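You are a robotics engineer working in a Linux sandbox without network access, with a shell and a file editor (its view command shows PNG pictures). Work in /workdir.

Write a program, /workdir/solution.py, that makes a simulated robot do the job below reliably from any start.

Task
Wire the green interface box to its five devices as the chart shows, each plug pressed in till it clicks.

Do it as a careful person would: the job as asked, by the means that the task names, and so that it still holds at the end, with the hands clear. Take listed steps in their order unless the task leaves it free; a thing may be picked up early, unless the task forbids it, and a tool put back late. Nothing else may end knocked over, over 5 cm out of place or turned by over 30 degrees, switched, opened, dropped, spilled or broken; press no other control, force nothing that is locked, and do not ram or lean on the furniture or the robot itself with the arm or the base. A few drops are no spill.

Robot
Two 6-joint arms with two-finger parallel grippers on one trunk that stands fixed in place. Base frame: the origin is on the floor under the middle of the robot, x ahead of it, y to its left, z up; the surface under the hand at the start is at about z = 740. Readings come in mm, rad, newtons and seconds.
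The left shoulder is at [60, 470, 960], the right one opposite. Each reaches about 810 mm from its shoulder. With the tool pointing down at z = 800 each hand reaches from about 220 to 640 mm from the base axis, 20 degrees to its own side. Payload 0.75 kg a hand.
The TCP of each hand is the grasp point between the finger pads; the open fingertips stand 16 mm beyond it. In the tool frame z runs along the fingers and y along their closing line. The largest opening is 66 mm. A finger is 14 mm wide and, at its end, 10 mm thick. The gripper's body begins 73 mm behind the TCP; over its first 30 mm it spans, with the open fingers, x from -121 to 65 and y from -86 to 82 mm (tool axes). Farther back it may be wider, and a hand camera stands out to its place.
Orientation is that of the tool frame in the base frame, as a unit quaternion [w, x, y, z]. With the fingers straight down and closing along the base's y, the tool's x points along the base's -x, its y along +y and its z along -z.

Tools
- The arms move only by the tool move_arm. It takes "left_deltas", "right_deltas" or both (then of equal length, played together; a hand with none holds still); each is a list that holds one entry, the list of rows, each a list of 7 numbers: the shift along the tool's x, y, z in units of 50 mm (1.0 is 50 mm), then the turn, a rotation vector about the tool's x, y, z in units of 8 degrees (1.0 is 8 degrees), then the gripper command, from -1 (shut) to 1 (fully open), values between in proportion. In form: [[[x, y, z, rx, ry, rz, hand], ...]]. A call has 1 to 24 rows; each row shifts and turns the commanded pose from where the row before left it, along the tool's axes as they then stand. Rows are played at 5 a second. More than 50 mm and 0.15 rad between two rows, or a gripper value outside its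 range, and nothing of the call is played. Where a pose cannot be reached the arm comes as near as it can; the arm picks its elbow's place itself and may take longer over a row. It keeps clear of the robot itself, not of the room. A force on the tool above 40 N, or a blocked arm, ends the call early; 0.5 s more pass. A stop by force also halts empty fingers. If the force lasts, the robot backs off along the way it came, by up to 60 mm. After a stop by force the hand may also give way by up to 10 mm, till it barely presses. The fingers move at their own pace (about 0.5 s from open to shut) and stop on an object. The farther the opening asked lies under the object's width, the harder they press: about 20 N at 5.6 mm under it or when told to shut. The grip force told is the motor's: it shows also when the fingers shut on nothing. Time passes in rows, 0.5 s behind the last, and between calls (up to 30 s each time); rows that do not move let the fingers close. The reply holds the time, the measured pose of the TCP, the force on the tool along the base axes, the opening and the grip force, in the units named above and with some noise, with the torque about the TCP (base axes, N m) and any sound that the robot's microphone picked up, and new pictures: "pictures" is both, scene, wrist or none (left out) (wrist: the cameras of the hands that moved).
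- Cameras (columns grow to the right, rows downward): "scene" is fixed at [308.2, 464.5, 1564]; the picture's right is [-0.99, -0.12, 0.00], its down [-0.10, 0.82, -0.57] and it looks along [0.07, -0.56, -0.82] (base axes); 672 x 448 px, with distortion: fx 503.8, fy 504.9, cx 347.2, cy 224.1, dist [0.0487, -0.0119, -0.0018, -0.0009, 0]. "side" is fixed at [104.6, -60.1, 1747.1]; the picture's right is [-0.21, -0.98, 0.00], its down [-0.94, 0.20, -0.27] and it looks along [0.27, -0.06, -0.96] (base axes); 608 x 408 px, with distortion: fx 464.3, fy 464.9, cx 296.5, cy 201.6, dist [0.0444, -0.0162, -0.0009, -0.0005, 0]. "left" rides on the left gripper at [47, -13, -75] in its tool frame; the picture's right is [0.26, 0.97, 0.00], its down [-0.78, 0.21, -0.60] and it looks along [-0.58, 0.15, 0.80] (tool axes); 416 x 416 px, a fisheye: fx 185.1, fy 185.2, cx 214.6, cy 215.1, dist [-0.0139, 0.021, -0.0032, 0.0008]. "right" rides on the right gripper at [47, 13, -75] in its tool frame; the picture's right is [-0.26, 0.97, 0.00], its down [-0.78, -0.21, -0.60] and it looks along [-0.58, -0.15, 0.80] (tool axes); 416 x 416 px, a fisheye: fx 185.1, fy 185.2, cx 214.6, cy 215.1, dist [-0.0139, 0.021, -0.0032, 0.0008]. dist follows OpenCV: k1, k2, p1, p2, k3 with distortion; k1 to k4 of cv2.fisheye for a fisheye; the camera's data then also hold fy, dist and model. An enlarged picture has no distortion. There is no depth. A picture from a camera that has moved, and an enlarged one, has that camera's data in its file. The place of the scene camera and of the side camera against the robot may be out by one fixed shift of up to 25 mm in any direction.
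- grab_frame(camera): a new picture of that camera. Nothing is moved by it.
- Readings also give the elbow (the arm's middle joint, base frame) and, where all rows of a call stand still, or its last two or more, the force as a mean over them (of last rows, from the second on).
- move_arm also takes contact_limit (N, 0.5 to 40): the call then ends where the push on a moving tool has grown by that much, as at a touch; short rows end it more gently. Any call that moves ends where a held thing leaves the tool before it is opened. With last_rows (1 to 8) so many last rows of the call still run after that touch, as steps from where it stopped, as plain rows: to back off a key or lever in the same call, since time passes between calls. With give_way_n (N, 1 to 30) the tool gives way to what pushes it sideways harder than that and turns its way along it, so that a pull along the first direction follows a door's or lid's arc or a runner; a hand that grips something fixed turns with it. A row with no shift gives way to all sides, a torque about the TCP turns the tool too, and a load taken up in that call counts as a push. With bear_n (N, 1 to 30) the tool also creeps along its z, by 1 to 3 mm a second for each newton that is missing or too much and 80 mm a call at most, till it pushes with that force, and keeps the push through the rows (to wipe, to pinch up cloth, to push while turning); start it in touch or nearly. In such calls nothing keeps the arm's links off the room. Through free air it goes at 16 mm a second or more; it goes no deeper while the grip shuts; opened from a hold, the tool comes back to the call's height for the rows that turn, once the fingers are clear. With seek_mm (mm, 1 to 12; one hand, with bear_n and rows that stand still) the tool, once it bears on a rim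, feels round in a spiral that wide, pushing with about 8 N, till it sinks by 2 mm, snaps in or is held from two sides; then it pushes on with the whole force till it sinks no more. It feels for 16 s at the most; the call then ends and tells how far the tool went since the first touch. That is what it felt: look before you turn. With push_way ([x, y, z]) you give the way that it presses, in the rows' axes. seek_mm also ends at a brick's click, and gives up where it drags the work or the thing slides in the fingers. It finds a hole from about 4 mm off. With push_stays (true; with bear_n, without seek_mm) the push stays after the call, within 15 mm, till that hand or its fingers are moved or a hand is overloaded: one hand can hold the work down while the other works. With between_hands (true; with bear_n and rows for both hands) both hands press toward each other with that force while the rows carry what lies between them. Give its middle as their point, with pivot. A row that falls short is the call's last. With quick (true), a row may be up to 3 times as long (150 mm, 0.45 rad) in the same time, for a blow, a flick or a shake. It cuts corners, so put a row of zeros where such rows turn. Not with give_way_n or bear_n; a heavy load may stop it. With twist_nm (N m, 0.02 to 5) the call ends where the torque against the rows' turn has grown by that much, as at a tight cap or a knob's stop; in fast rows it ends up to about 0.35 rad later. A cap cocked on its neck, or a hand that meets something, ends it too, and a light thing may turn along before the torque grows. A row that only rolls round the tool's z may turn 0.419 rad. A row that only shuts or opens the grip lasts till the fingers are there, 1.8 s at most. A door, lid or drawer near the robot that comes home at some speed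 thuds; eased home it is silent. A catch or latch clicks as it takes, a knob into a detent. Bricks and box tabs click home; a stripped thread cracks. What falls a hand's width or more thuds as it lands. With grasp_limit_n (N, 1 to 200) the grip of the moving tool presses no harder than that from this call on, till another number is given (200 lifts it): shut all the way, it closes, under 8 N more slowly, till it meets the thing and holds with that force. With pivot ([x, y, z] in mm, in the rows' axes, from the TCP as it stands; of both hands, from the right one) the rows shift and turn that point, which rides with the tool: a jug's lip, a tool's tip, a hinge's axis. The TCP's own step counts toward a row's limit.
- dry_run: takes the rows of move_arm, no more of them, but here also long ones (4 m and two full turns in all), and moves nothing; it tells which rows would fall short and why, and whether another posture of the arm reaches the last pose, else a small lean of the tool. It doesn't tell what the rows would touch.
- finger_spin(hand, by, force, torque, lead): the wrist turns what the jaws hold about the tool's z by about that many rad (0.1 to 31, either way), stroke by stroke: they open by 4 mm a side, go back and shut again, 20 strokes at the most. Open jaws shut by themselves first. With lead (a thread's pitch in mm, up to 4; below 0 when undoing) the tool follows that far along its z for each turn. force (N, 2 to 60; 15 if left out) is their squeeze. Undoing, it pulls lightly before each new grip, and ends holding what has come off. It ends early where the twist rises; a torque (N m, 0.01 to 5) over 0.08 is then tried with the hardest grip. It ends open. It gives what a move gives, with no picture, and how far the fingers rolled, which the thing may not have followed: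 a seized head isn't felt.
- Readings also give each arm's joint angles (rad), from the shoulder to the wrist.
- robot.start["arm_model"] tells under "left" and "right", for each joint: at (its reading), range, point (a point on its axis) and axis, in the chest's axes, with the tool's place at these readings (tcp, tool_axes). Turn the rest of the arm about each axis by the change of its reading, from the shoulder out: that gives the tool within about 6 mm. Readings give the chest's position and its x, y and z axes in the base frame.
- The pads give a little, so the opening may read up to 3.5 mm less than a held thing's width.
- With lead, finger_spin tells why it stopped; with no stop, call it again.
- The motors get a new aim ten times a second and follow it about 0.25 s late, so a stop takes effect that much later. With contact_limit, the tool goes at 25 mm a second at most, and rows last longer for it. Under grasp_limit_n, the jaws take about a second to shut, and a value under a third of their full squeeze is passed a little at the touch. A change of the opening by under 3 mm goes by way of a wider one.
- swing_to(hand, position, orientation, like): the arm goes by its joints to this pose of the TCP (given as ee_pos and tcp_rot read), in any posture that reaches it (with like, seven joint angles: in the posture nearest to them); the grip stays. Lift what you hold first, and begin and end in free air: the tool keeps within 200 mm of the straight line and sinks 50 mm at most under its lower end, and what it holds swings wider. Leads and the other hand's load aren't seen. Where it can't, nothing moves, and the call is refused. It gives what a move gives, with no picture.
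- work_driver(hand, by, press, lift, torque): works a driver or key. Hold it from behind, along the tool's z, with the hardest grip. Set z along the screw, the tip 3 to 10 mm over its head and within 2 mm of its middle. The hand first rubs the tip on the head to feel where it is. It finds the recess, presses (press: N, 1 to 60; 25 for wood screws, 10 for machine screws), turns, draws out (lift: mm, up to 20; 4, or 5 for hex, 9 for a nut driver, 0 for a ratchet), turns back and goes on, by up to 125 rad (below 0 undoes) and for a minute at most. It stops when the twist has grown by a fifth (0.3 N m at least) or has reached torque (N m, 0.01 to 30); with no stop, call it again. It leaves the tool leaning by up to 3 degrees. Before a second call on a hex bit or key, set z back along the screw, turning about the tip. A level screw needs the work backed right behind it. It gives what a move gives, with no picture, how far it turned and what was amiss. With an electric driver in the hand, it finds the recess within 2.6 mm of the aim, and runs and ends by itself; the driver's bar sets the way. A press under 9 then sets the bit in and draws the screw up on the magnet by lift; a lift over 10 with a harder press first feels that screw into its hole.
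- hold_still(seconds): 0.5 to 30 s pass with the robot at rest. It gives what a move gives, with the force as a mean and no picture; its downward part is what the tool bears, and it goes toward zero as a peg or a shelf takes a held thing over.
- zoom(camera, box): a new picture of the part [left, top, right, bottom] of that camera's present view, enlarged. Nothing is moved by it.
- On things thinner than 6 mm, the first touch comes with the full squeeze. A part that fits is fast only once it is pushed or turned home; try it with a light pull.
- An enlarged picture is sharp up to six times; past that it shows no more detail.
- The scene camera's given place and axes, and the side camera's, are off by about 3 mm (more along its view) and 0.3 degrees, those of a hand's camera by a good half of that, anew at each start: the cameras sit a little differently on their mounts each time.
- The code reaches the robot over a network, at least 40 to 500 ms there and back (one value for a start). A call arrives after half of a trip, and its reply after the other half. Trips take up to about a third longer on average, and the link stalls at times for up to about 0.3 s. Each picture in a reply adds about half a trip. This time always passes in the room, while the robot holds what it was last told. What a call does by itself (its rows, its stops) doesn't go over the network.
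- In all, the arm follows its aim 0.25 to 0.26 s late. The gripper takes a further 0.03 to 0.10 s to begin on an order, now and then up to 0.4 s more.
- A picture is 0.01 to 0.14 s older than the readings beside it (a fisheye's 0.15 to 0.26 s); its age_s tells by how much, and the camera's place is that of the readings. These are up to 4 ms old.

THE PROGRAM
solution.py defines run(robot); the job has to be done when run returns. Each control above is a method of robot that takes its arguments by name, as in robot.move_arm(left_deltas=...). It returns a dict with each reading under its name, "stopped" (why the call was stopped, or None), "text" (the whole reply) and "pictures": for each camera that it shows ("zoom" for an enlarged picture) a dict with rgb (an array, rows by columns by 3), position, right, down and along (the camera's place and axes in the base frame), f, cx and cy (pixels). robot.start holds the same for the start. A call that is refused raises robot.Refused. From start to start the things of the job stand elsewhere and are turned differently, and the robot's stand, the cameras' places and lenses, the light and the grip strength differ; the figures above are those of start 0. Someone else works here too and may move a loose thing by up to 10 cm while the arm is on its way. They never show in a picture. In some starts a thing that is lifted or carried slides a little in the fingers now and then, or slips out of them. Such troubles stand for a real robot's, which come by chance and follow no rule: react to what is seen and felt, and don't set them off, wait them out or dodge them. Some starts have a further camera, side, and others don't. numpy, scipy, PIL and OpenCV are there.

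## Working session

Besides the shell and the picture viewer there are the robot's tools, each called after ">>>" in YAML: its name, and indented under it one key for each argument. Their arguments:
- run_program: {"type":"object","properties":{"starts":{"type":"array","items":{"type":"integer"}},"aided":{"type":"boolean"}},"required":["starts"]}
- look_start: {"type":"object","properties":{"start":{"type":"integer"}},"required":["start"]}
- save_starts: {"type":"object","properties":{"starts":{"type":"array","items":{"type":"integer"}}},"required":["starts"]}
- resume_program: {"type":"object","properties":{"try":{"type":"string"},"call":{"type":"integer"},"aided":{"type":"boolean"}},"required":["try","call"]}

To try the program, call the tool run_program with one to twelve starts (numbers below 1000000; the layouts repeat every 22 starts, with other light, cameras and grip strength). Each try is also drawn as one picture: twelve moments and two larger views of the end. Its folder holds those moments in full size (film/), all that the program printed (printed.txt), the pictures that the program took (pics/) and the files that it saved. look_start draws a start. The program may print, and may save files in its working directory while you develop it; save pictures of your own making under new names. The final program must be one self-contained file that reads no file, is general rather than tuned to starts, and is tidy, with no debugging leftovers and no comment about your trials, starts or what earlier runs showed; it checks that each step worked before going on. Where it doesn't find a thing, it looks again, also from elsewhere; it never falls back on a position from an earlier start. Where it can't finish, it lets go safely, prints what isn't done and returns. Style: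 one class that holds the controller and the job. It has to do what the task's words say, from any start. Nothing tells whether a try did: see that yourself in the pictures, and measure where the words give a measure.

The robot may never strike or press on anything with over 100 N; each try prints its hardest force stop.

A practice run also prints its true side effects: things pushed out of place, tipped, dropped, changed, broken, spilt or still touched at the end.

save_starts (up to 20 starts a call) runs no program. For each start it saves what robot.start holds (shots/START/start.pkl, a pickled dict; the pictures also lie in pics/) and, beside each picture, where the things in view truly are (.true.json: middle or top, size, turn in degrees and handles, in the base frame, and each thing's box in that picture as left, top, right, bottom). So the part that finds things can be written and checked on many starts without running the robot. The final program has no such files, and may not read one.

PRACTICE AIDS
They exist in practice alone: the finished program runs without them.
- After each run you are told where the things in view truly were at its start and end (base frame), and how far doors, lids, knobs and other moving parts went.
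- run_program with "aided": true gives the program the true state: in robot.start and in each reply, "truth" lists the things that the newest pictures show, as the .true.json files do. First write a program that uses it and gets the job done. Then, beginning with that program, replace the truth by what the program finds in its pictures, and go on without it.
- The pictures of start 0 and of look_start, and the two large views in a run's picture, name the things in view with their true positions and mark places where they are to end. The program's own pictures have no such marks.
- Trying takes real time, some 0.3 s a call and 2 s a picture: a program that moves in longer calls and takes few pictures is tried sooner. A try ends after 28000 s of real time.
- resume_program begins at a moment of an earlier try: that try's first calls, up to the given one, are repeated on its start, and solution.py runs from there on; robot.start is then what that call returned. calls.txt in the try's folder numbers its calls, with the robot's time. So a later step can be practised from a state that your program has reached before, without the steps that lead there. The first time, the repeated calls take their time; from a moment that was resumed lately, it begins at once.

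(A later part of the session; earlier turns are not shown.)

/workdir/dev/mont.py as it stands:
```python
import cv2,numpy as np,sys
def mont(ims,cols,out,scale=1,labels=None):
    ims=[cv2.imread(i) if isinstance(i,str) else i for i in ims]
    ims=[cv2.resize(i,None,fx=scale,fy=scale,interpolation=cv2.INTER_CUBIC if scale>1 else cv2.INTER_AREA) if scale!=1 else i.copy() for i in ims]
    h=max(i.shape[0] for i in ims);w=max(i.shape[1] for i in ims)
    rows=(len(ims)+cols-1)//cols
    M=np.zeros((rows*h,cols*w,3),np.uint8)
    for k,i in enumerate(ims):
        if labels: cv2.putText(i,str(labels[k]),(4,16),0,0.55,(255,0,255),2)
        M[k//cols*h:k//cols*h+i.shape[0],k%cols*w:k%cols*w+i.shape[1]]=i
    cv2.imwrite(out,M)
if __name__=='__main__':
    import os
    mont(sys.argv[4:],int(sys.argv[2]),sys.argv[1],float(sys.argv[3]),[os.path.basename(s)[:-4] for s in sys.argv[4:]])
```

View /workdir/out/sd.png

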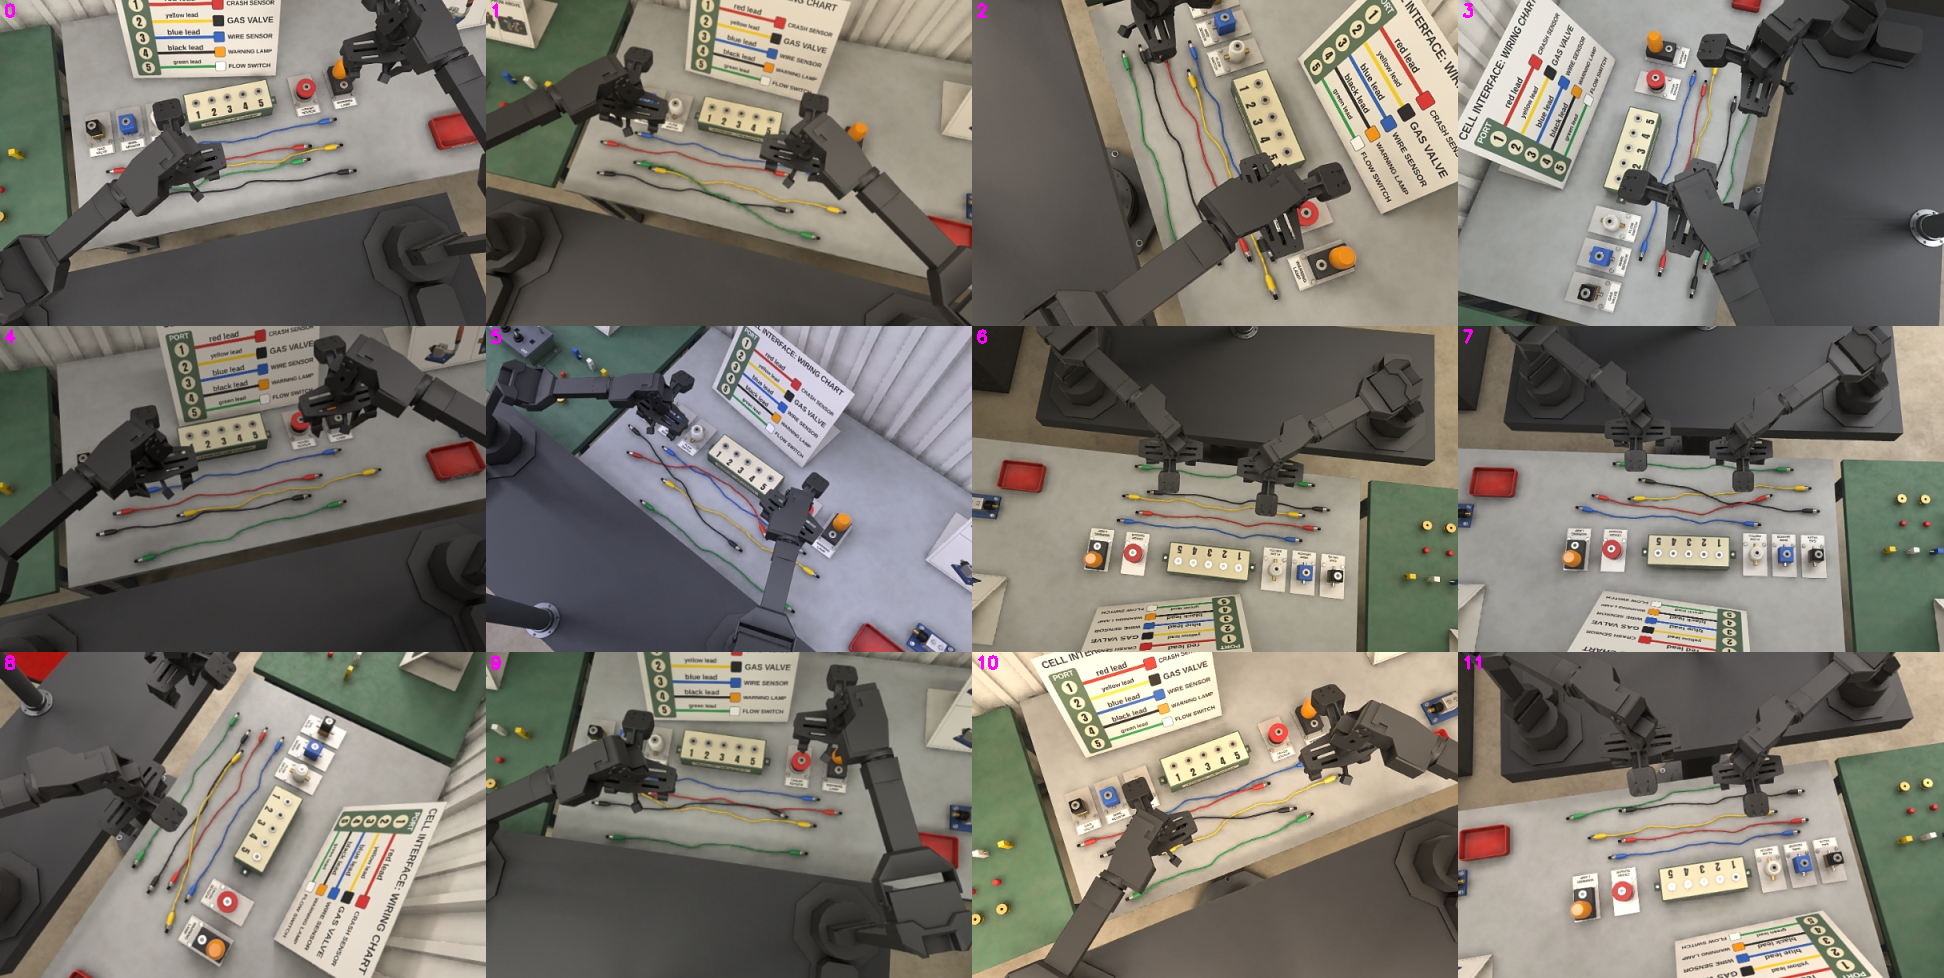

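View /workdir/out/h.png

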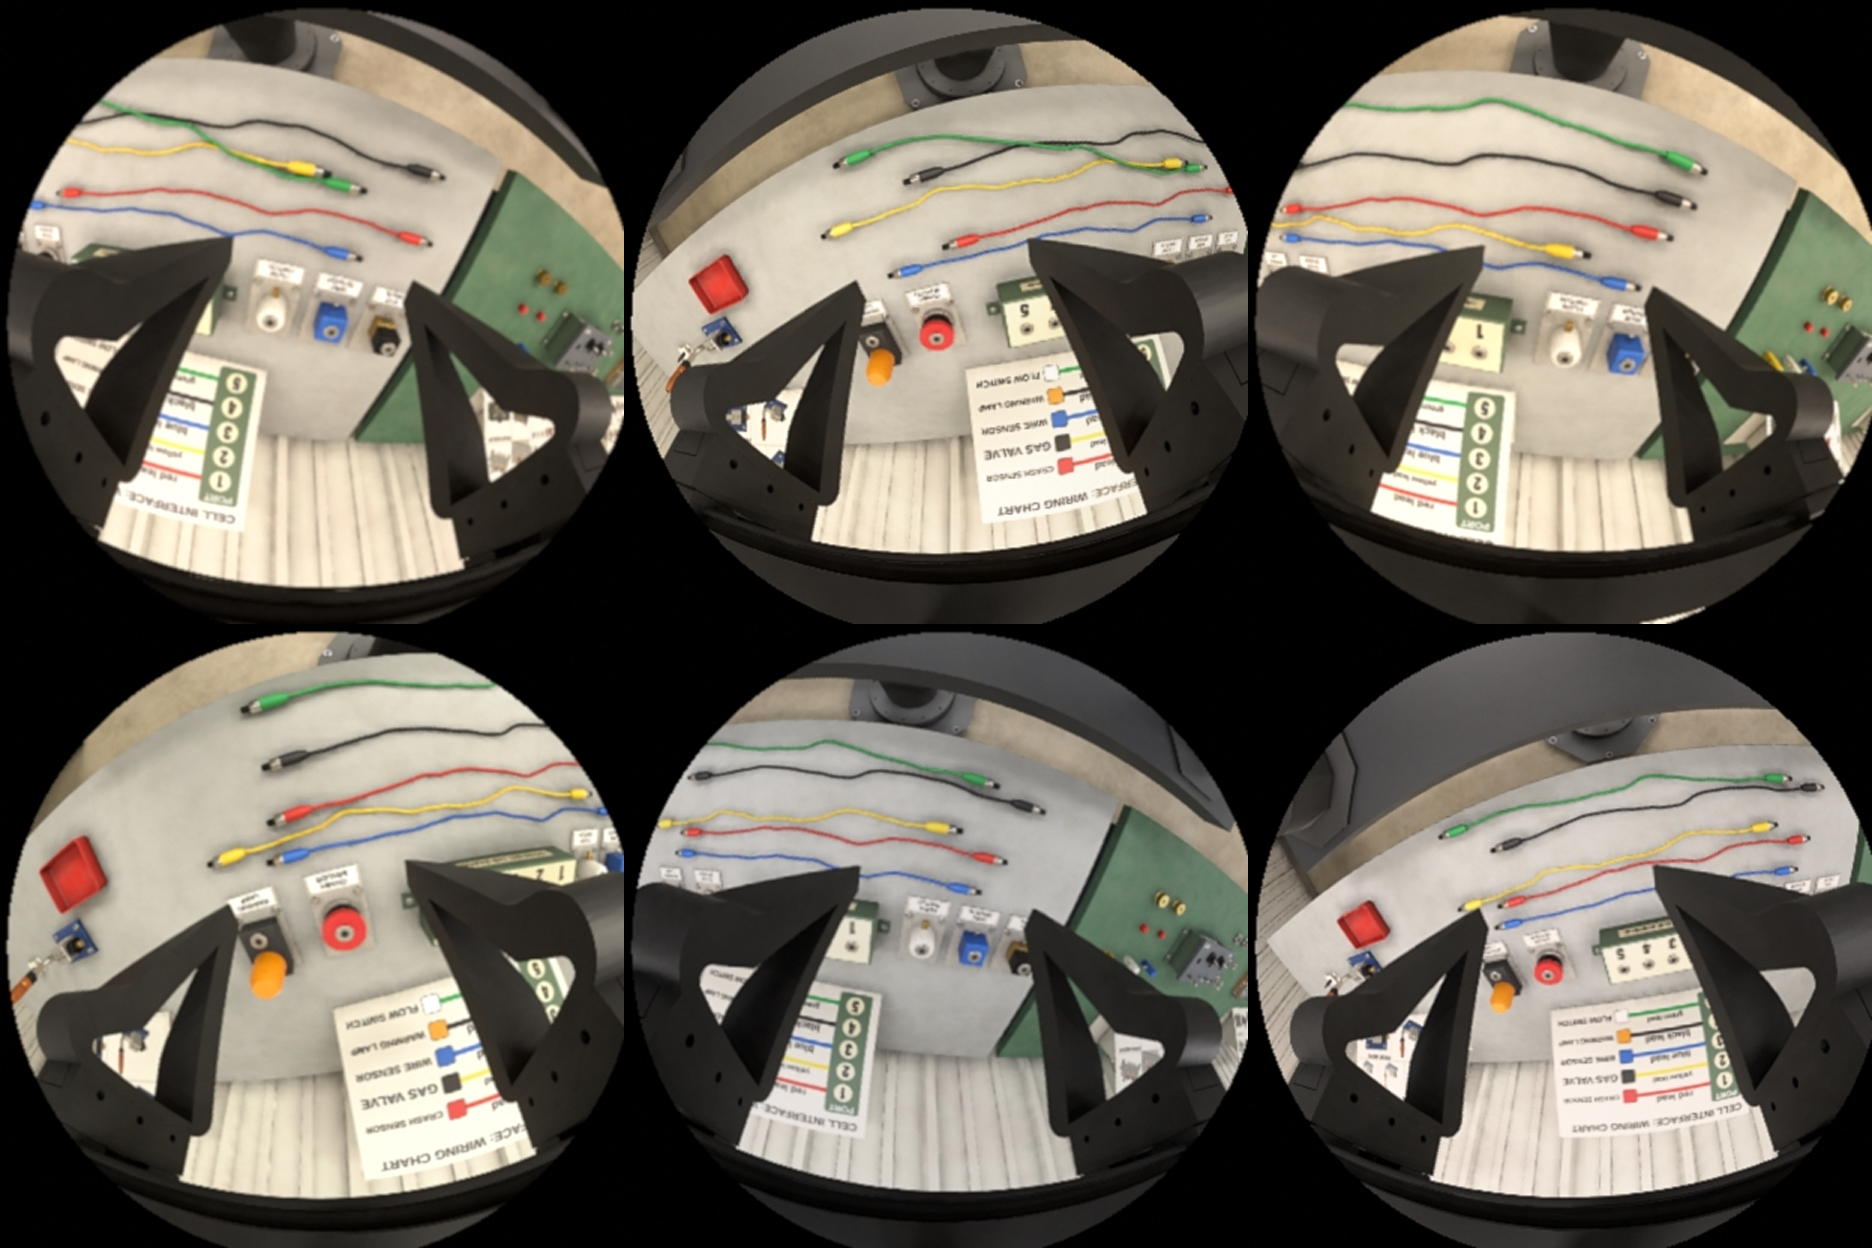

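```bash
cd /workdir; cat > solution.py <<'E'
import numpy as np, pickle, time, os
from scipy.spatial.transform import Rotation as Rot
def run(robot):
    print(os.getcwd(), os.listdir('.'), [a for a in dir(robot) if not a.startswith('_')])
    s=robot.start
    print(s.get('truth'))
    t=time.time()
    r=robot.swing_to(hand='left',position=[300,480,1000],orientation=[0,0,1,0]); print(r['text'], time.time()-t)
    r=robot.swing_to(hand='right',position=[300,-560,1000],orientation=[0,0,1,0]); print(r['text'], time.time()-t)
    out=[]
    for cam,boxes in (('scene',[[200,255,312,330],[170,300,282,420],[270,320,382,395],[215,130,327,260],[240,45,352,135]]),('side',[[220,85,350,170],[350,65,452,135],[95,125,220,200],[365,140,466,225]])):
        r=robot.grab_frame(camera=cam); out.append(r); print(r['text'], time.time()-t)
        for b in boxes:
            r=robot.zoom(camera=cam,box=b); out.append(r); print(r['text'], time.time()-t)
            print({k:(v.shape if k=='rgb' else v) for k,v in r['pictures']['zoom'].items()})
    r=robot.swing_to(hand='left',position=[420,200,830],orientation=[0,0,1,0]); print(r['text'], time.time()-t)
    r=robot.move_arm(left_deltas=[[[0,0,0,0,0,0,-0.5]]*3],pictures='wrist'); print(r['text'], time.time()-t); out.append(r)
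    print(r.keys())
    r=robot.zoom(camera='left',box=[108,80,308,280]); out.append(r); print(r['text'], time.time()-t)
    print({k:(v.shape if k=='rgb' else v) for k,v in r['pictures']['zoom'].items()})
    r=robot.dry_run(left_deltas=[[[-8,0,0,0,0,0,-0.5]]*1]); print(r)
    pickle.dump(out,open('log.pkl','wb'))
E
```

```text
(no output)
```

>>> run_program:
  starts: [0]
  aided: true

```text
start 0: the program ran to its end; ended at 15 s after 17 calls; force stops 0; side effects: none; picture: runs/004_start0/film.png
truly, at the start (base frame, mm): yellow lead middle [369.0, -136.0, 743.0]; yellow plug middle [369.0, 124.0, 747.0], turned 180.0 degrees; yellow plug middle [369.0, -396.0, 747.0], turned 1.0 degrees; blue lead middle [447.0, -140.0, 743.0]; blue plug middle [447.0, 120.0, 747.0], turned 2.0 degrees; blue plug middle [447.0, -400.0, 747.0], turned 2.0 degrees; green lead middle [346.0, -37.0, 743.0]; green plug middle [345.0, 223.0, 747.0], turned 180.0 degrees; green plug middle [347.0, -296.0, 747.0], turned 9.0 degrees; red lead middle [405.0, -50.0, 743.0]; red plug middle [423.0, 208.0, 747.0], turned 169.0 degrees; red plug middle [386.0, -309.0, 747.0], turned -4.0 degrees; black lead middle [310.0, -152.0, 743.0]; black plug middle [331.0, 107.0, 747.0], turned 176.0 degrees; black plug middle [292.0, -411.0, 747.0], turned -4.0 degrees
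truly, at the end (base frame, mm): yellow lead middle [369.0, -136.0, 743.0]; yellow plug middle [369.0, 124.0, 747.0], turned 180.0 degrees; yellow plug middle [369.0, -396.0, 747.0], turned 1.0 degrees; blue lead middle [447.0, -140.0, 743.0]; blue plug middle [447.0, 120.0, 747.0], turned 2.0 degrees; blue plug middle [447.0, -400.0, 747.0], turned 2.0 degrees; green lead middle [346.0, -37.0, 743.0]; green plug middle [345.0, 223.0, 747.0], turned 180.0 degrees; green plug middle [347.0, -296.0, 747.0], turned 9.0 degrees; red lead middle [405.0, -50.0, 743.0]; red plug middle [423.0, 208.0, 747.0], turned 169.0 degrees; red plug middle [386.0, -309.0, 747.0], turned -4.0 degrees; black lead middle [310.0, -152.0, 743.0]; black plug middle [331.0, 107.0, 747.0], turned 176.0 degrees; black plug middle [292.0, -411.0, 747.0], turned -4.0 degrees; yellow wire guide middle [519.0, 464.0, 764.0], turned -90.0 degrees
es the last pose from here)', 'truth': [{'name': 'yellow lead', 'centre': [369.0, -136.0, 743.0], 'corners': [[369.0, 99.0, 747.0], [369.0, -371.0, 747.0], [369.0, -371.0, 747.0], [369.0, 99.0, 747.0]], 'top_z': 748.0}, {'name': 'yellow plug', 'centre': [369.0, 124.0, 747.0], 'size': [15.0, 15.0, 53.0], 'yaw': 180.0, 'tilt': 90, 'foot_top_z': [740.0, 755.0]}, {'name': 'yellow plug', 'centre': [369.0, -396.0, 747.0], 'size': [15.0, 15.0, 53.0], 'yaw': 1.0, 'tilt': 90, 'foot_top_z': [740.0, 755.0]}, {'name': 'blue lead', 'centre': [447.0, -140.0, 743.0], 'corners': [[447.0, 95.0, 747.0], [447.0, -375.0, 747.0], [447.0, -375.0, 747.0], [447.0, 95.0, 747.0]], 'top_z': 748.0}, {'name': 'blue plug', 'centre': [447.0, 120.0, 747.0], 'size': [15.0, 15.0, 53.0], 'yaw': 2.0, 'tilt': 90, 'foot_top_z': [740.0, 755.0]}, {'name': 'blue plug', 'centre': [447.0, -400.0, 747.0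], 'size': [15.0, 15.0, 53.0], 'yaw': 2.0, 'tilt': 90, 'foot_top_z': [740.0, 755.0]}, {'name': 'green lead', 'centre': [346.0, -37.0, 743.0], 'corners': [[345.0, 198.0, 747.0], [347.0, -272.0, 747.0], [347.0, -272.0, 747.0], [345.0, 198.0, 747.0]], 'top_z': 748.0}, {'name': 'green plug', 'centre': [345.0, 223.0, 747.0], 'size': [15.0, 15.0, 53.0], 'yaw': 180.0, 'tilt': 90, 'foot_top_z': [740.0, 755.0]}, {'name': 'green plug', 'centre': [347.0, -296.0, 747.0], 'size': [15.0, 15.0, 53.0], 'yaw': 9.0, 'tilt': 90, 'foot_top_z': [740.0, 755.0]}, {'name': 'red lead', 'centre': [405.0, -50.0, 743.0], 'corners': [[388.0, -285.0, 747.0], [388.0, -285.0, 747.0], [422.0, 184.0, 747.0], [422.0, 184.0, 747.0]], 'top_z': 748.0}, {'name': 'red plug', 'centre': [423.0, 208.0, 747.0], 'size': [15.0, 15.0, 53.0], 'yaw': 169.0, 'tilt': 90, 'foot_top_z': [740.0, 755.0]}, {'name': 'red plug', 'centre': [386.0, -309.0, 747.0], 'size': [15.0, 15.0, 53.0], 'yaw': -4.0, 'tilt': 90, 'foot_top_z': [740.0, 755.0]}, {'name': 'black lead', 'centre': [310.0, -152.0, 743.0], 'corners': [[294.0, -387.0, 747.0], [294.0, -387.0, 747.0], [329.0, 82.0, 747.0], [329.0, 82.0, 747.0]], 'top_z': 748.0}, {'name': 'black plug', 'centre': [331.0, 107.0, 747.0], 'size': [15.0, 15.0, 53.0], 'yaw': 176.0, 'tilt': 90, 'foot_top_z': [739.0, 756.0]}, {'name': 'black plug', 'centre': [292.0, -411.0, 747.0], 'size': [15.0, 15.0, 53.0], 'yaw': -4.0, 'tilt': 90, 'foot_top_z': [739.0, 756.0]}, {'name': 'yellow wire guide', 'centre': [519.0, 464.0, 764.0], 'size': [33.0, 14.0, 48.0], 'yaw': -90.0, 'tilt': 0, 'foot_top_z': [740.0, 788.0]}], 'pictures': {}}
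```

```bash
cd /workdir; ls -la runs/004_start0 runs/004_start0/*/; cat runs/004_start0/calls.txt | cut -c1-200; cut -c1-260 runs/004_start0/printed.txt | grep -v -E "^(left|right)_(elbow|moment|finger|joint|contact)|^chest" | head -70;  grep "dry\|row" runs/004_start0/printed.txt | tail -1| cut -c1-700; grep dict_keys runs/004_start0/printed.txt
```

```text
runs/004_start0:
total 11004
drwxr-xr-x 4 agent agent     4096 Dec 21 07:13 .
drwxr-xr-x 4 agent agent     4096 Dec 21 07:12 ..
-rw-r--r-- 1 agent agent      264 Jan  1  1970 calls.txt
drwxr-xr-x 2 agent agent     4096 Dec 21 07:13 film
-rw-r--r-- 1 agent agent   994922 Jan  1  1970 film.png
-rw-r--r-- 1 agent agent 10235214 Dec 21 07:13 log.pkl
drwxr-xr-x 2 agent agent     4096 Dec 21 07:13 pics
-rw-r--r-- 1 agent agent    12053 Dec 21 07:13 printed.txt
-rw-r--r-- 1 agent agent     1549 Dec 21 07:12 solution.py

runs/004_start0/film/:
total 3008
drwxr-xr-x 2 agent agent   4096 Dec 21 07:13 .
drwxr-xr-x 4 agent agent   4096 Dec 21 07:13 ..
-rw-r--r-- 1 agent agent 267337 Jan  1  1970 00_0s.png
-rw-r--r-- 1 agent agent 267337 Jan  1  1970 01_0s.png
-rw-r--r-- 1 agent agent 253659 Jan  1  1970 02_5s.png
-rw-r--r-- 1 agent agent 253659 Jan  1  1970 03_5s.png
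-rw-r--r-- 1 agent agent 253659 Jan  1  1970 04_5s.png
-rw-r--r-- 1 agent agent 253659 Jan  1  1970 05_5s.png
-rw-r--r-- 1 agent agent 247002 Jan  1  1970 06_12s.png
-rw-r--r-- 1 agent agent 247002 Jan  1  1970 07_12s.png
-rw-r--r-- 1 agent agent 247002 Jan  1  1970 08_12s.png
-rw-r--r-- 1 agent agent 247002 Jan  1  1970 09_12s.png
-rw-r--r-- 1 agent agent 256179 Jan  1  1970 10_15s.png
-rw-r--r-- 1 agent agent 256179 Jan  1  1970 11_15s.png

runs/004_start0/pics/:
total 5328
drwxr-xr-x 2 agent agent   4096 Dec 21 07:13 .
drwxr-xr-x 4 agent agent   4096 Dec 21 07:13 ..
-rw-r--r-- 1 agent agent    271 Jan  1  1970 000_left.json
-rw-r--r-- 1 agent agent 238236 Jan  1  1970 000_left.png
-rw-r--r-- 1 agent agent    273 Jan  1  1970 000_right.json
-rw-r--r-- 1 agent agent 208266 Jan  1  1970 000_right.png
-rw-r--r-- 1 agent agent    276 Jan  1  1970 000_scene.json
-rw-r--r-- 1 agent agent 401389 Jan  1  1970 000_scene.png
-rw-r--r-- 1 agent agent    276 Jan  1  1970 000_side.json
-rw-r--r-- 1 agent agent 334594 Jan  1  1970 000_side.png
-rw-r--r-- 1 agent agent    277 Jan  1  1970 003_scene.json
-rw-r--r-- 1 agent agent 393562 Jan  1  1970 003_scene.png
-rw-r--r-- 1 agent agent    199 Jan  1  1970 004_zoom.json
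-rw-r--r-- 1 agent agent 354912 Jan  1  1970 004_zoom.png
-rw-r--r-- 1 agent agent    199 Jan  1  1970 005_zoom.json
-rw-r--r-- 1 agent agent 358518 Jan  1  1970 005_zoom.png
-rw-r--r-- 1 agent agent    199 Jan  1  1970 006_zoom.json
-rw-r--r-- 1 agent agent 315239 Jan  1  1970 006_zoom.png
-rw-r--r-- 1 agent agent    198 Jan  1  1970 007_zoom.json
-rw-r--r-- 1 agent agent 390926 Jan  1  1970 007_zoom.png
-rw-r--r-- 1 agent agent    198 Jan  1  1970 008_zoom.json
-rw-r--r-- 1 agent agent 340239 Jan  1  1970 008_zoom.png
-rw-r--r-- 1 agent agent    276 Jan  1  1970 009_side.json
-rw-r--r-- 1 agent agent 331945 Jan  1  1970 009_side.png
-rw-r--r-- 1 agent agent    196 Jan  1  1970 010_zoom.json
-rw-r--r-- 1 agent agent 314518 Jan  1  1970 010_zoom.png
-rw-r--r-- 1 agent agent    197 Jan  1  1970 011_zoom.json
-rw-r--r-- 1 agent agent 305980 Jan  1  1970 011_zoom.png
-rw-r--r-- 1 agent agent    197 Jan  1  1970 012_zoom.json
-rw-r--r-- 1 agent agent 326285 Jan  1  1970 012_zoom.png
-rw-r--r-- 1 agent agent    198 Jan  1  1970 013_zoom.json
-rw-r--r-- 1 agent agent 288699 Jan  1  1970 013_zoom.png
-rw-r--r-- 1 agent agent    270 Jan  1  1970 016_left.json
-rw-r--r-- 1 agent agent 218115 Jan  1  1970 016_left.png
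-rw-r--r-- 1 agent agent    194 Jan  1  1970 017_zoom.json
-rw-r--r-- 1 agent agent 221691 Jan  1  1970 017_zoom.png
1 2.7 s swing_to
2 4.4 s swing_to
3 4.7 s grab_frame
4 5.2 s zoom
5 5.7 s zoom
6 6.2 s zoom
7 6.7 s zoom
8 7.2 s zoom
9 7.7 s grab_frame
10 8.2 s zoom
11 8.7 s zoom
12 9.2 s zoom
13 9.7 s zoom
14 11.9 s swing_to
15 13.7 s move_arm
16 14.2 s zoom
17 14.7 s dry_run
/workdir/runs/004_start0 ['.link', 'solution.py', 'printed.txt', 'pics'] ['Refused', 'start']
[{'name': 'yellow lead', 'centre': [369.0, -136.0, 743.0], 'corners': [[369.0, 99.0, 747.0], [369.0, -371.0, 747.0], [369.0, -371.0, 747.0], [369.0, 99.0, 747.0]], 'top_z': 748.0}, {'name': 'yellow plug', 'centre': [369.0, 124.0, 747.0], 'size': [15.0, 15.0, 5
clock: 2.7
left_ee_pos: [300.0, 479.2, 996.7]
left_tcp_rot: [-0.009, 0.002, 1.0, 0.0]
left_gripper_width: 65.9
right_ee_pos: [415.1, -396.9, 1063.7]
right_tcp_rot: [-0.011, -0.001, 1.0, -0.004]
right_gripper_width: 66.0
clock: 4.4
left_ee_pos: [299.8, 478.9, 996.1]
left_tcp_rot: [-0.009, 0.002, 1.0, 0.0]
left_gripper_width: 65.9
right_ee_pos: [300.1, -559.4, 995.5]
right_tcp_rot: [-0.009, -0.001, 1.0, 0.003]
right_gripper_width: 66.0
taken 5.170817613601685
5.99 times; it has an f, cx and cy of its own 6.864043474197388
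{'position': array([ 308.2,  464.5, 1564. ]), 'right': array([-0.9925, -0.1226,  0.    ]), 'down': array([-0.1009,  0.8171, -0.5676]), 'along': array([ 0.0696, -0.5633, -0.8233]), 'f': 3018.4, 'cx': 879.9, 'cy': -184.3, 'age_s': 0.095, 'rgb': (448, 672, 3)}
3.77 times; it has an f, cx and cy of its own 8.408594608306885
{'position': array([ 308.2,  464.5, 1564. ]), 'right': array([-0.9925, -0.1226,  0.    ]), 'down': array([-0.1009,  0.8171, -0.5676]), 'along': array([ 0.0696, -0.5633, -0.8233]), 'f': 1897.3, 'cx': 788.9, 'cy': -283.9, 'age_s': 0.105, 'rgb': (448, 672, 3)}
6.01 times; it has an f, cx and cy of its own 9.790160417556763
{'position': array([ 308.2,  464.5, 1564. ]), 'right': array([-0.9925, -0.1226,  0.    ]), 'down': array([-0.1009,  0.8171, -0.5676]), 'along': array([ 0.0696, -0.5633, -0.8233]), 'f': 3029.3, 'cx': 462.7, 'cy': -573.9, 'age_s': 0.094, 'rgb': (448, 672, 3)}
3.46 times; it has an f, cx and cy of its own 11.594233512878418
{'position': array([ 308.2,  464.5, 1564. ]), 'right': array([-0.9925, -0.1226,  0.    ]), 'down': array([-0.1009,  0.8171, -0.5676]), 'along': array([ 0.0696, -0.5633, -0.8233]), 'f': 1743.1, 'cx': 598.5, 'cy': 323.8, 'age_s': 0.117, 'rgb': (448, 672, 3)}
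5.04 times; it has an f, cx and cy of its own 13.070749044418335
{'position': array([ 308.2,  464.5, 1564. ]), 'right': array([-0.9925, -0.1226,  0.    ]), 'down': array([-0.1009,  0.8171, -0.5676]), 'along': array([ 0.0696, -0.5633, -0.8233]), 'f': 2540.1, 'cx': 592.5, 'cy': 893.8, 'age_s': 0.093, 'rgb': (448, 672, 3)}
taken 14.501166820526123
4.68 times; it has an f, cx and cy of its own 15.751971006393433
{'position': array([ 104.6,  -60.1, 1747.1]), 'right': array([-0.2052, -0.9787,  0.    ]), 'down': array([-0.942 ,  0.1975, -0.2712]), 'along': array([ 0.2655, -0.0556, -0.9625]), 'f': 2173.6, 'cx': 357.5, 'cy': 550.0, 'age_s': 0.11, 'rgb': (410, 608, 3)}
5.88 times; it has an f, cx and cy of its own 17.09817123413086
{'position': array([ 104.6,  -60.1, 1747.1]), 'right': array([-0.2052, -0.9787,  0.    ]), 'down': array([-0.942 ,  0.1975, -0.2712]), 'along': array([ 0.2655, -0.0556, -0.9625]), 'f': 2729.7, 'cx': -307.4, 'cy': 798.1, 'age_s': 0.11, 'rgb': (410, 608, 3)}
4.92 times; it has an f, cx and cy of its own 18.4835307598114
{'position': array([ 104.6,  -60.1, 1747.1]), 'right': array([-0.2052, -0.9787,  0.    ]), 'down': array([-0.942 ,  0.1975, -0.2712]), 'along': array([ 0.2655, -0.0556, -0.9625]), 'f': 2284.6, 'cx': 983.3, 'cy': 396.2, 'age_s': 0.099, 'rgb': (410, 608, 3)}
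4.83 times; it has an f, cx and cy of its own 19.690588235855103
{'position': array([ 104.6,  -60.1, 1747.1]), 'right': array([-0.2052, -0.9787,  0.    ]), 'down': array([-0.942 ,  0.1975, -0.2712]), 'along': array([ 0.2655, -0.0556, -0.9625]), 'f': 2242.6, 'cx': -268.5, 'cy': 296.5, 'age_s': 0.099, 'rgb': (410, 608, 3)}
clock: 11.9
left_ee_pos: [413.7, 205.6, 822.3]
left_tcp_rot: [-0.012, 0.004, 1.0, 0.007]
left_gripper_width: 65.9
right_ee_pos: [299.0, -559.2, 994.9]
right_tcp_rot: [-0.01, -0.001, 1.0, 0.004]
right_gripper_width: 66.0
clock: 13.7
left_ee_pos: [414.9, 205.3, 822.5]
left_tcp_rot: [-0.01, 0.0, 1.0, 0.007]
left_mean force: [-7.67, 6.28, 1.17]
left_gripper_width: 16.3
right_ee_pos: [298.9, -559.1, 994.9]
right_tcp_rot: [-0.01, -0.001, 1.0, 0.004]
right_mean force: [5.33, -1.1, 0.92]
right_gripper_width: 66.0
left joints allow a turn about the tool's z of: [3.665, -2.269]
dict_keys(['stopped', 'text', 'clock', 'left_ee_pos', 'left_tcp_rot', 'left_contact_force', 'left_mean force', 'left_moment', 'left_gripper_width', 'left_finger_force', 'left_joint angles', 'left_elbow', 'right_ee_pos', 'right_tcp_rot', 'right_contact_force', 
1.48 times; it has an f, cx and cy of its own 26.554922580718994
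{'position': array([369.6, 191.2, 898.6]), 'right': array([-0.2565,  0.9664,  0.0178]), 'down': array([0.7876, 0.1983, 0.5833]), 'along': array([ 0.5603,  0.1636, -0.812 ]), 'f': 273.1, 'cx': 225.5, 'cy': 293.8, 'age_s': 0.187, 'rgb': (416, 416, 3)}
{'stopped': None, 'text': 'left hand would fall short: row 1 (row 1: joint 2 at its end (1 is at the shoulder); short by 222.0 mm and 0.0 rad; no clear posture reaches the last pose from here)', 'left hand would fall short': 'row 1 (row 1: joint 2 at its end (
{'stopped': None, 'text': 'left hand would fall short: row 1 (row 1: joint 2 at its end (1 is at the shoulder); short by 222.0 mm and 0.0 rad; no clear posture reaches the last pose from here)', 'left hand would fall short': 'row 1 (row 1: joint 2 at its end (1 is at the shoulder); short by 222.0 mm and 0.0 rad; no clear posture reaches the last pose from here)', 'truth': [{'name': 'yellow lead', 'centre': [369.0, -136.0, 743.0], 'corners': [[369.0, 99.0, 747.0], [369.0, -371.0, 747.0], [369.0, -371.0, 747.0], [369.0, 99.0, 747.0]], 'top_z': 748.0}, {'name': 'yellow plug', 'centre': [369.0, 124.0, 747.0], 'size': [15.0, 15.0, 53.0], 'yaw': 180.0, 'tilt': 90, 'foot_top_z': [740.0, 755.0]}, {'
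dict_keys(['stopped', 'text', 'clock', 'left_ee_pos', 'left_tcp_rot', 'left_contact_force', 'left_mean force', 'left_moment', 'left_gripper_width', 'left_finger_force', 'left_joint angles', 'left_elbow', 'right_ee_pos', 'right_tcp_rot', 'right_contact_force', 'right_mean force', 'right_moment', 'right_gripper_width', 'right_finger_force', 'right_joint angles', 'right_elbow', "left joints allow a turn about the tool's z of", 'chest position', 'chest axes', 'truth', 'pictures'])
```

```bash
cd /workdir; P=runs/004_start0/pics; python3 dev/mont.py out/a.png 3 1 $P/004_zoom.png $P/005_zoom.png $P/006_zoom.png $P/007_zoom.png $P/008_zoom.png $P/010_zoom.png $P/011_zoom.png $P/012_zoom.png $P/013_zoom.png;  python3 dev/mont.py out/b.png 2 2 $P/016_left.png $P/017_zoom.png
```

```text
(no output)
```

View /workdir/out/a.png

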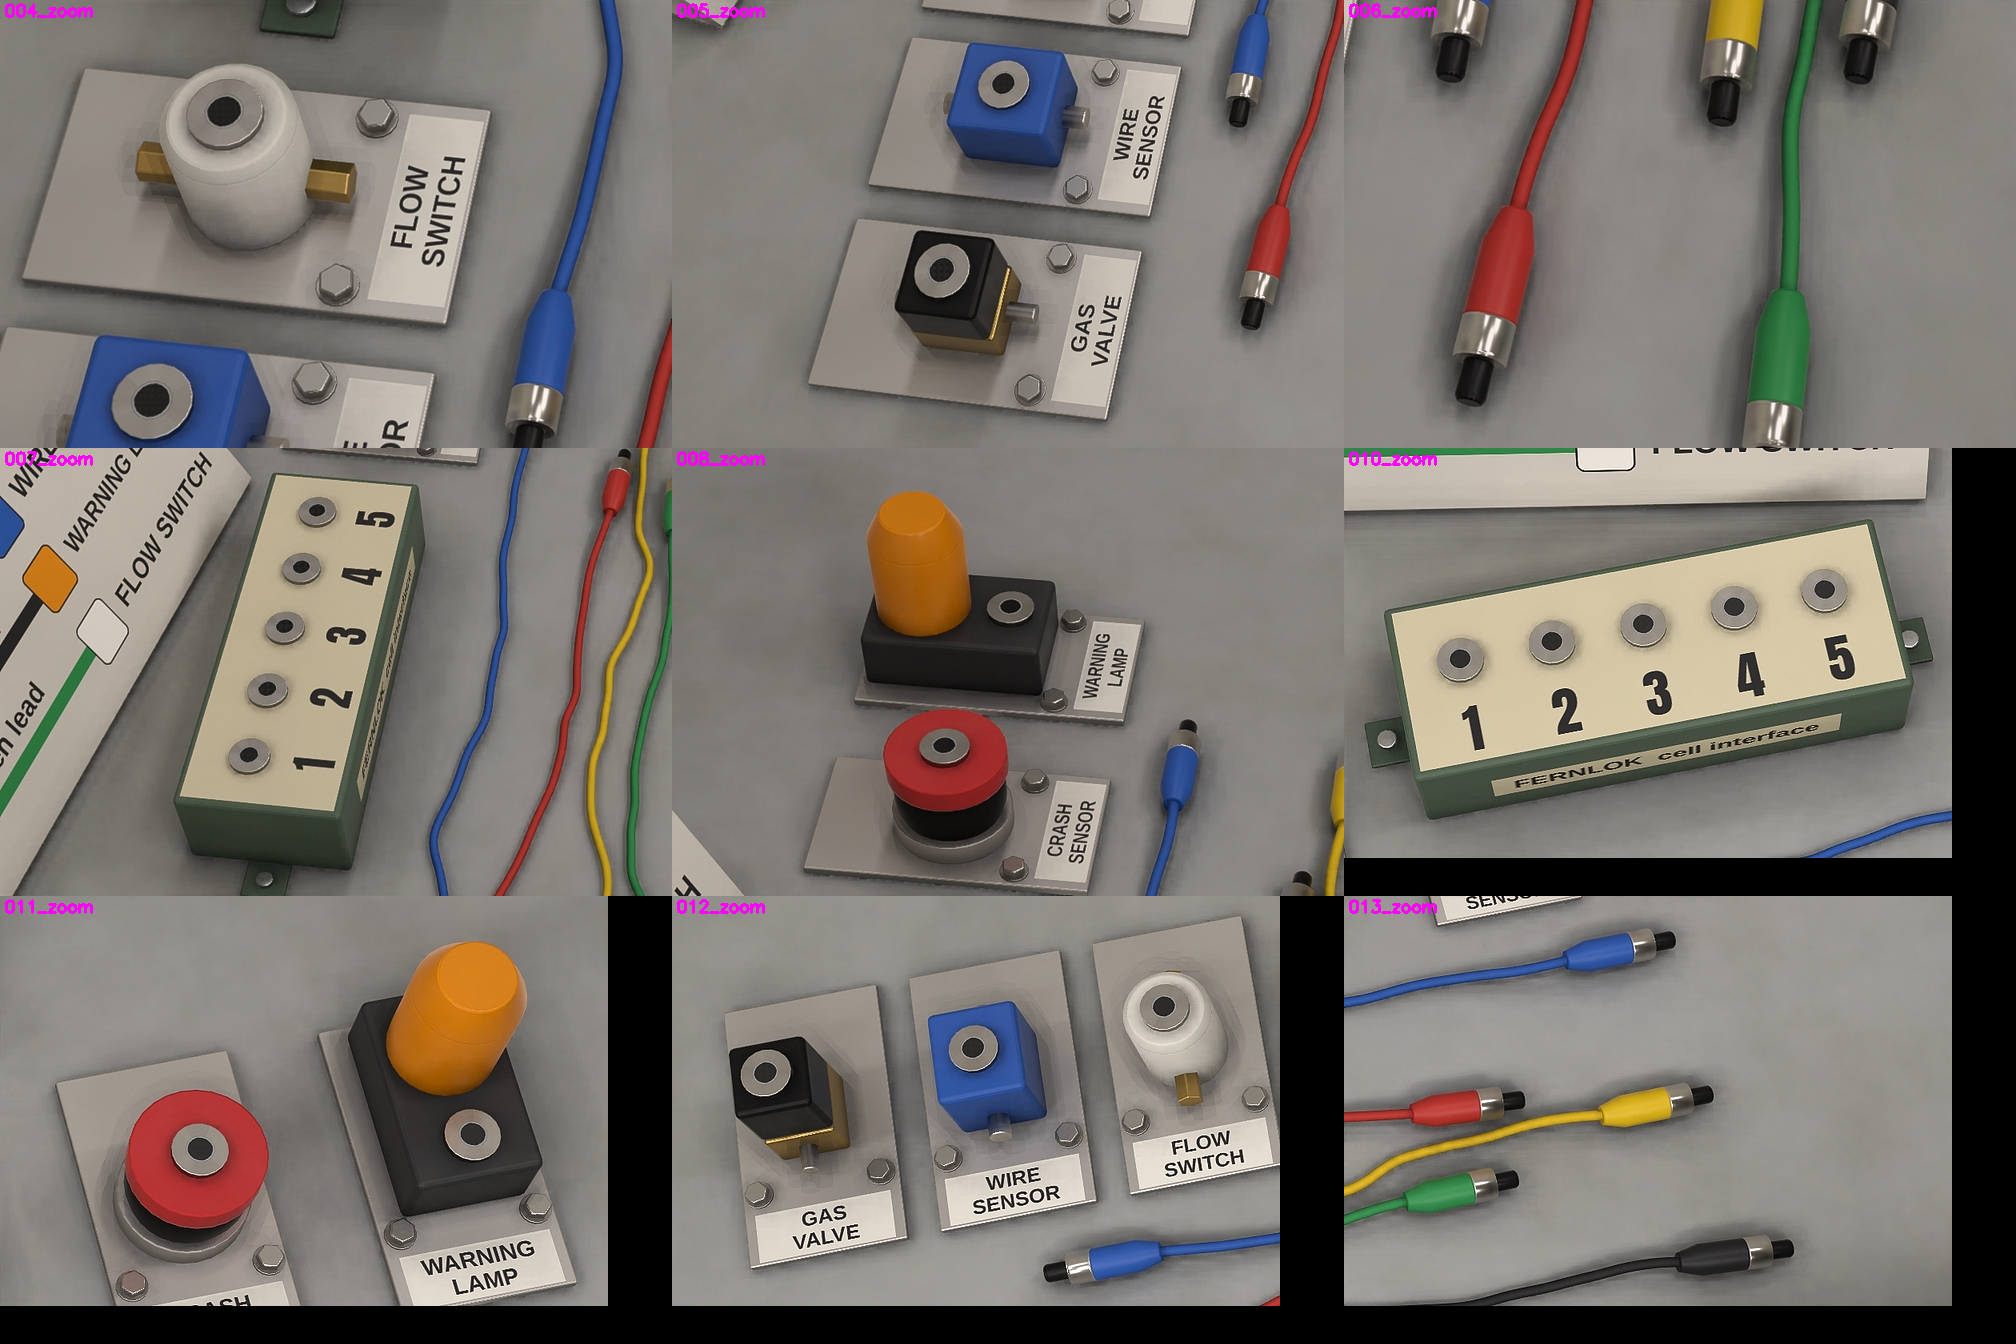

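View /workdir/out/b.png

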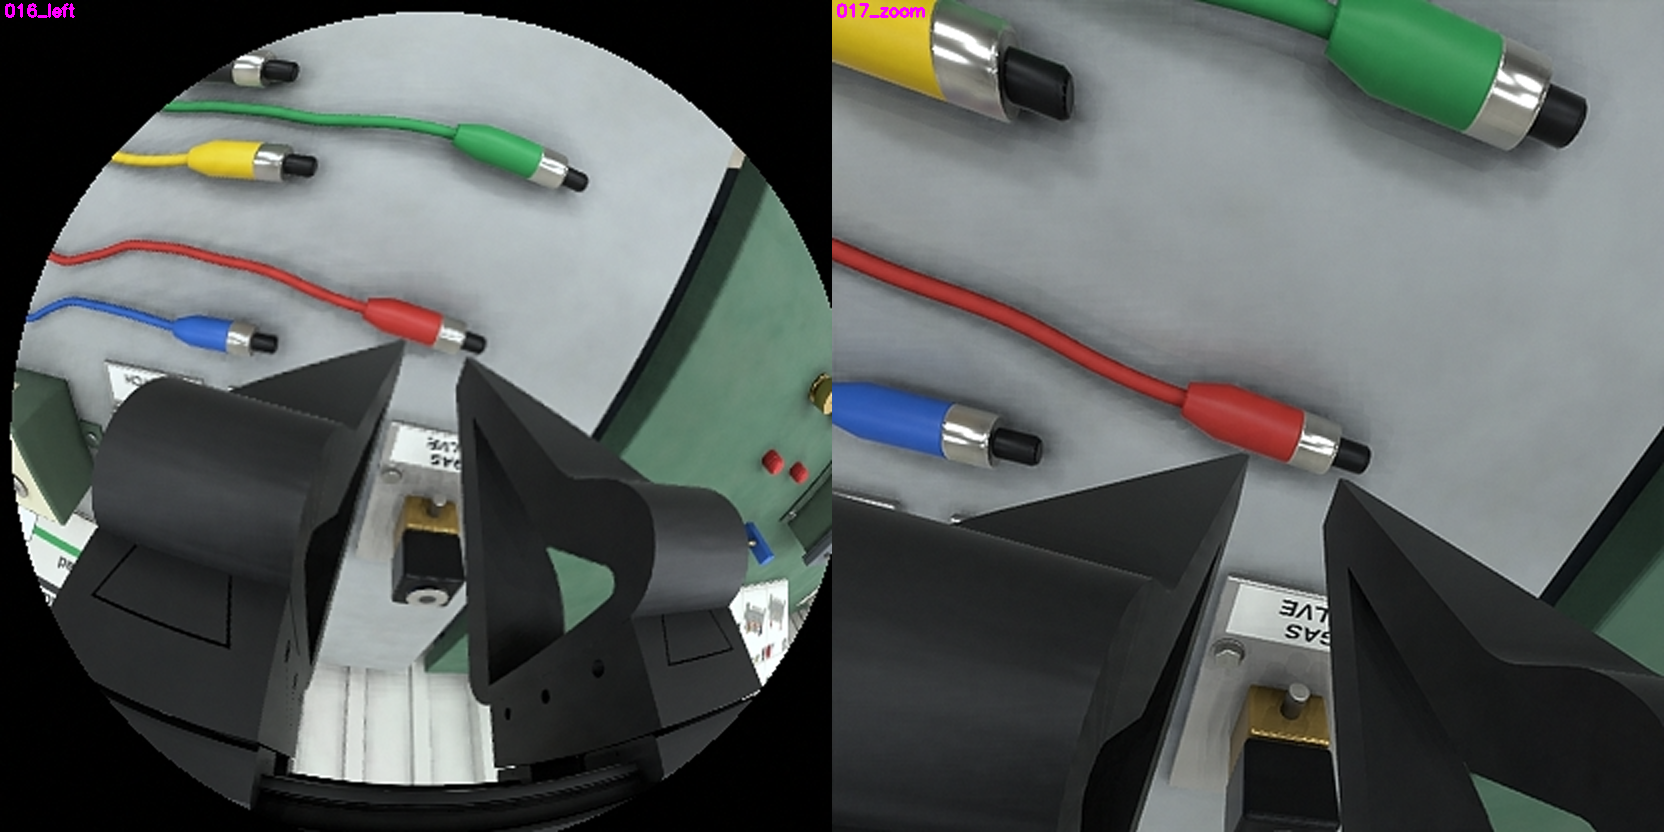

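```bash
cd /workdir; cat > dev/tri.py <<'E'
import json,numpy as np
P='runs/004_start0/pics/'
def ray(n,u,v):
    c=json.load(open(P+f'{n:03d}_zoom.json'))
    d=np.array(c['along'])+np.array(c['right'])*(u-c['cx'])/c['f']+np.array(c['down'])*(v-c['cy'])/c['f']
    return np.array(c['position']),d/np.linalg.norm(d),c['f']
def tri(*rs):
    A=sum(np.eye(3)-np.outer(d,d) for o,d,f in rs);b=sum((np.eye(3)-np.outer(d,d))@o for o,d,f in rs)
    p=np.linalg.solve(A,b); return p,[np.linalg.norm(np.cross(p-o,d)) for o,d,f in rs],[np.linalg.norm(p-o)/f for o,d,f in rs]
S={'gas':[(5,269,271),(12,93,176)],'wire':[(5,331,84),(12,301,152)],'flow':[(4,226,113),(12,492,111)],
'p1':[(7,249,308),(10,116,211)],'p2':[(7,267,242),(10,207,193)],'p3':[(7,284,179),(10,299,176)],'p4':[(7,301,119),(10,390,159)],'p5':[(7,317,63),(10,480,142)],
'crash':[(8,272,298),(11,199,253)],'lamp':[(8,338,159),(11,473,238)],'lamptop':[(8,239,64),(11,476,81)],
'blueL tip':[(5,566,122),(12,373,377)],'blueL back':[(5,585,14),(12,488,356)],'blueR tip':[(8,516,275),(13,330,44)],'blueR back':[(8,503,360),(13,222,64)],
'boxc1':[(7,181,345),(10,47,167)],'boxc2':[(7,334,363),(10,76,323)],'boxc3':[(7,412,41),(10,562,228)],'boxc4':[(7,276,28),(10,525,77)],
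'platec':[(5,137,384),(12,53,116)],'platec2':[(5,436,416),(12,80,370)]}
for k,v in S.items():
    p,e,s=tri(*[ray(*a) for a in v]); print(k,p.round(1),np.round(e,1),np.round(s,3))
E
python3 dev/tri.py
```

```text
gas [541.9 245.1 814.6] [2.6 2.6] [0.43 0.47]
wire [542.  158.3 799.5] [3.3 3.3] [0.451 0.467]
flow [542.1  71.6 804.2] [3.4 3.4] [0.294 0.459]
p1 [553.  -38.  808.4] [4. 4.] [0.539 0.479]
p2 [553.2 -81.6 808.9] [4.2 4.2] [0.553 0.479]
p3 [ 553.6 -125.9  808.6] [4.7 4.7] [0.568 0.48 ]
p4 [ 553.4 -169.8  809.1] [5. 5.] [0.583 0.481]
p5 [ 553.5 -213.5  808.9] [5.1 5.1] [0.599 0.484]
crash [ 544.1 -350.2  800.2] [5.8 5.8] [0.449 0.397]
lamp [ 535.8 -460.9  785.6] [6.4 6.4] [0.484 0.413]
lamptop [ 576.5 -459.8  835. ] [6.5 6.5] [0.475 0.404]
blueL tip [444.5 148.5 762.9] [3.4 3.4] [0.46  0.465]
blueL back [444.5  96.2 763.7] [4.5 4.5] [0.47  0.461]
blueR tip [ 447.1 -421.3  760.4] [6.8 6.8] [0.474 0.493]
blueR back [ 447.  -368.9  758. ] [5.3 5.3] [0.46  0.487]
boxc1 [582.  -10.1 809. ] [4.4 4.4] [0.535 0.485]
boxc2 [501.5 -10.  807.5] [3.9 3.9] [0.524 0.47 ]
boxc3 [ 503.4 -242.1  804.6] [4.4 4.4] [0.606 0.478]
boxc4 [ 585.5 -243.2  803.2] [5.4 5.4] [0.617 0.495]
platec [603.1 280.3 754.3] [1.9 1.9] [0.464 0.509]
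platec2 [475.3 278.7 758.3] [2.2 2.2] [0.445 0.485]
```

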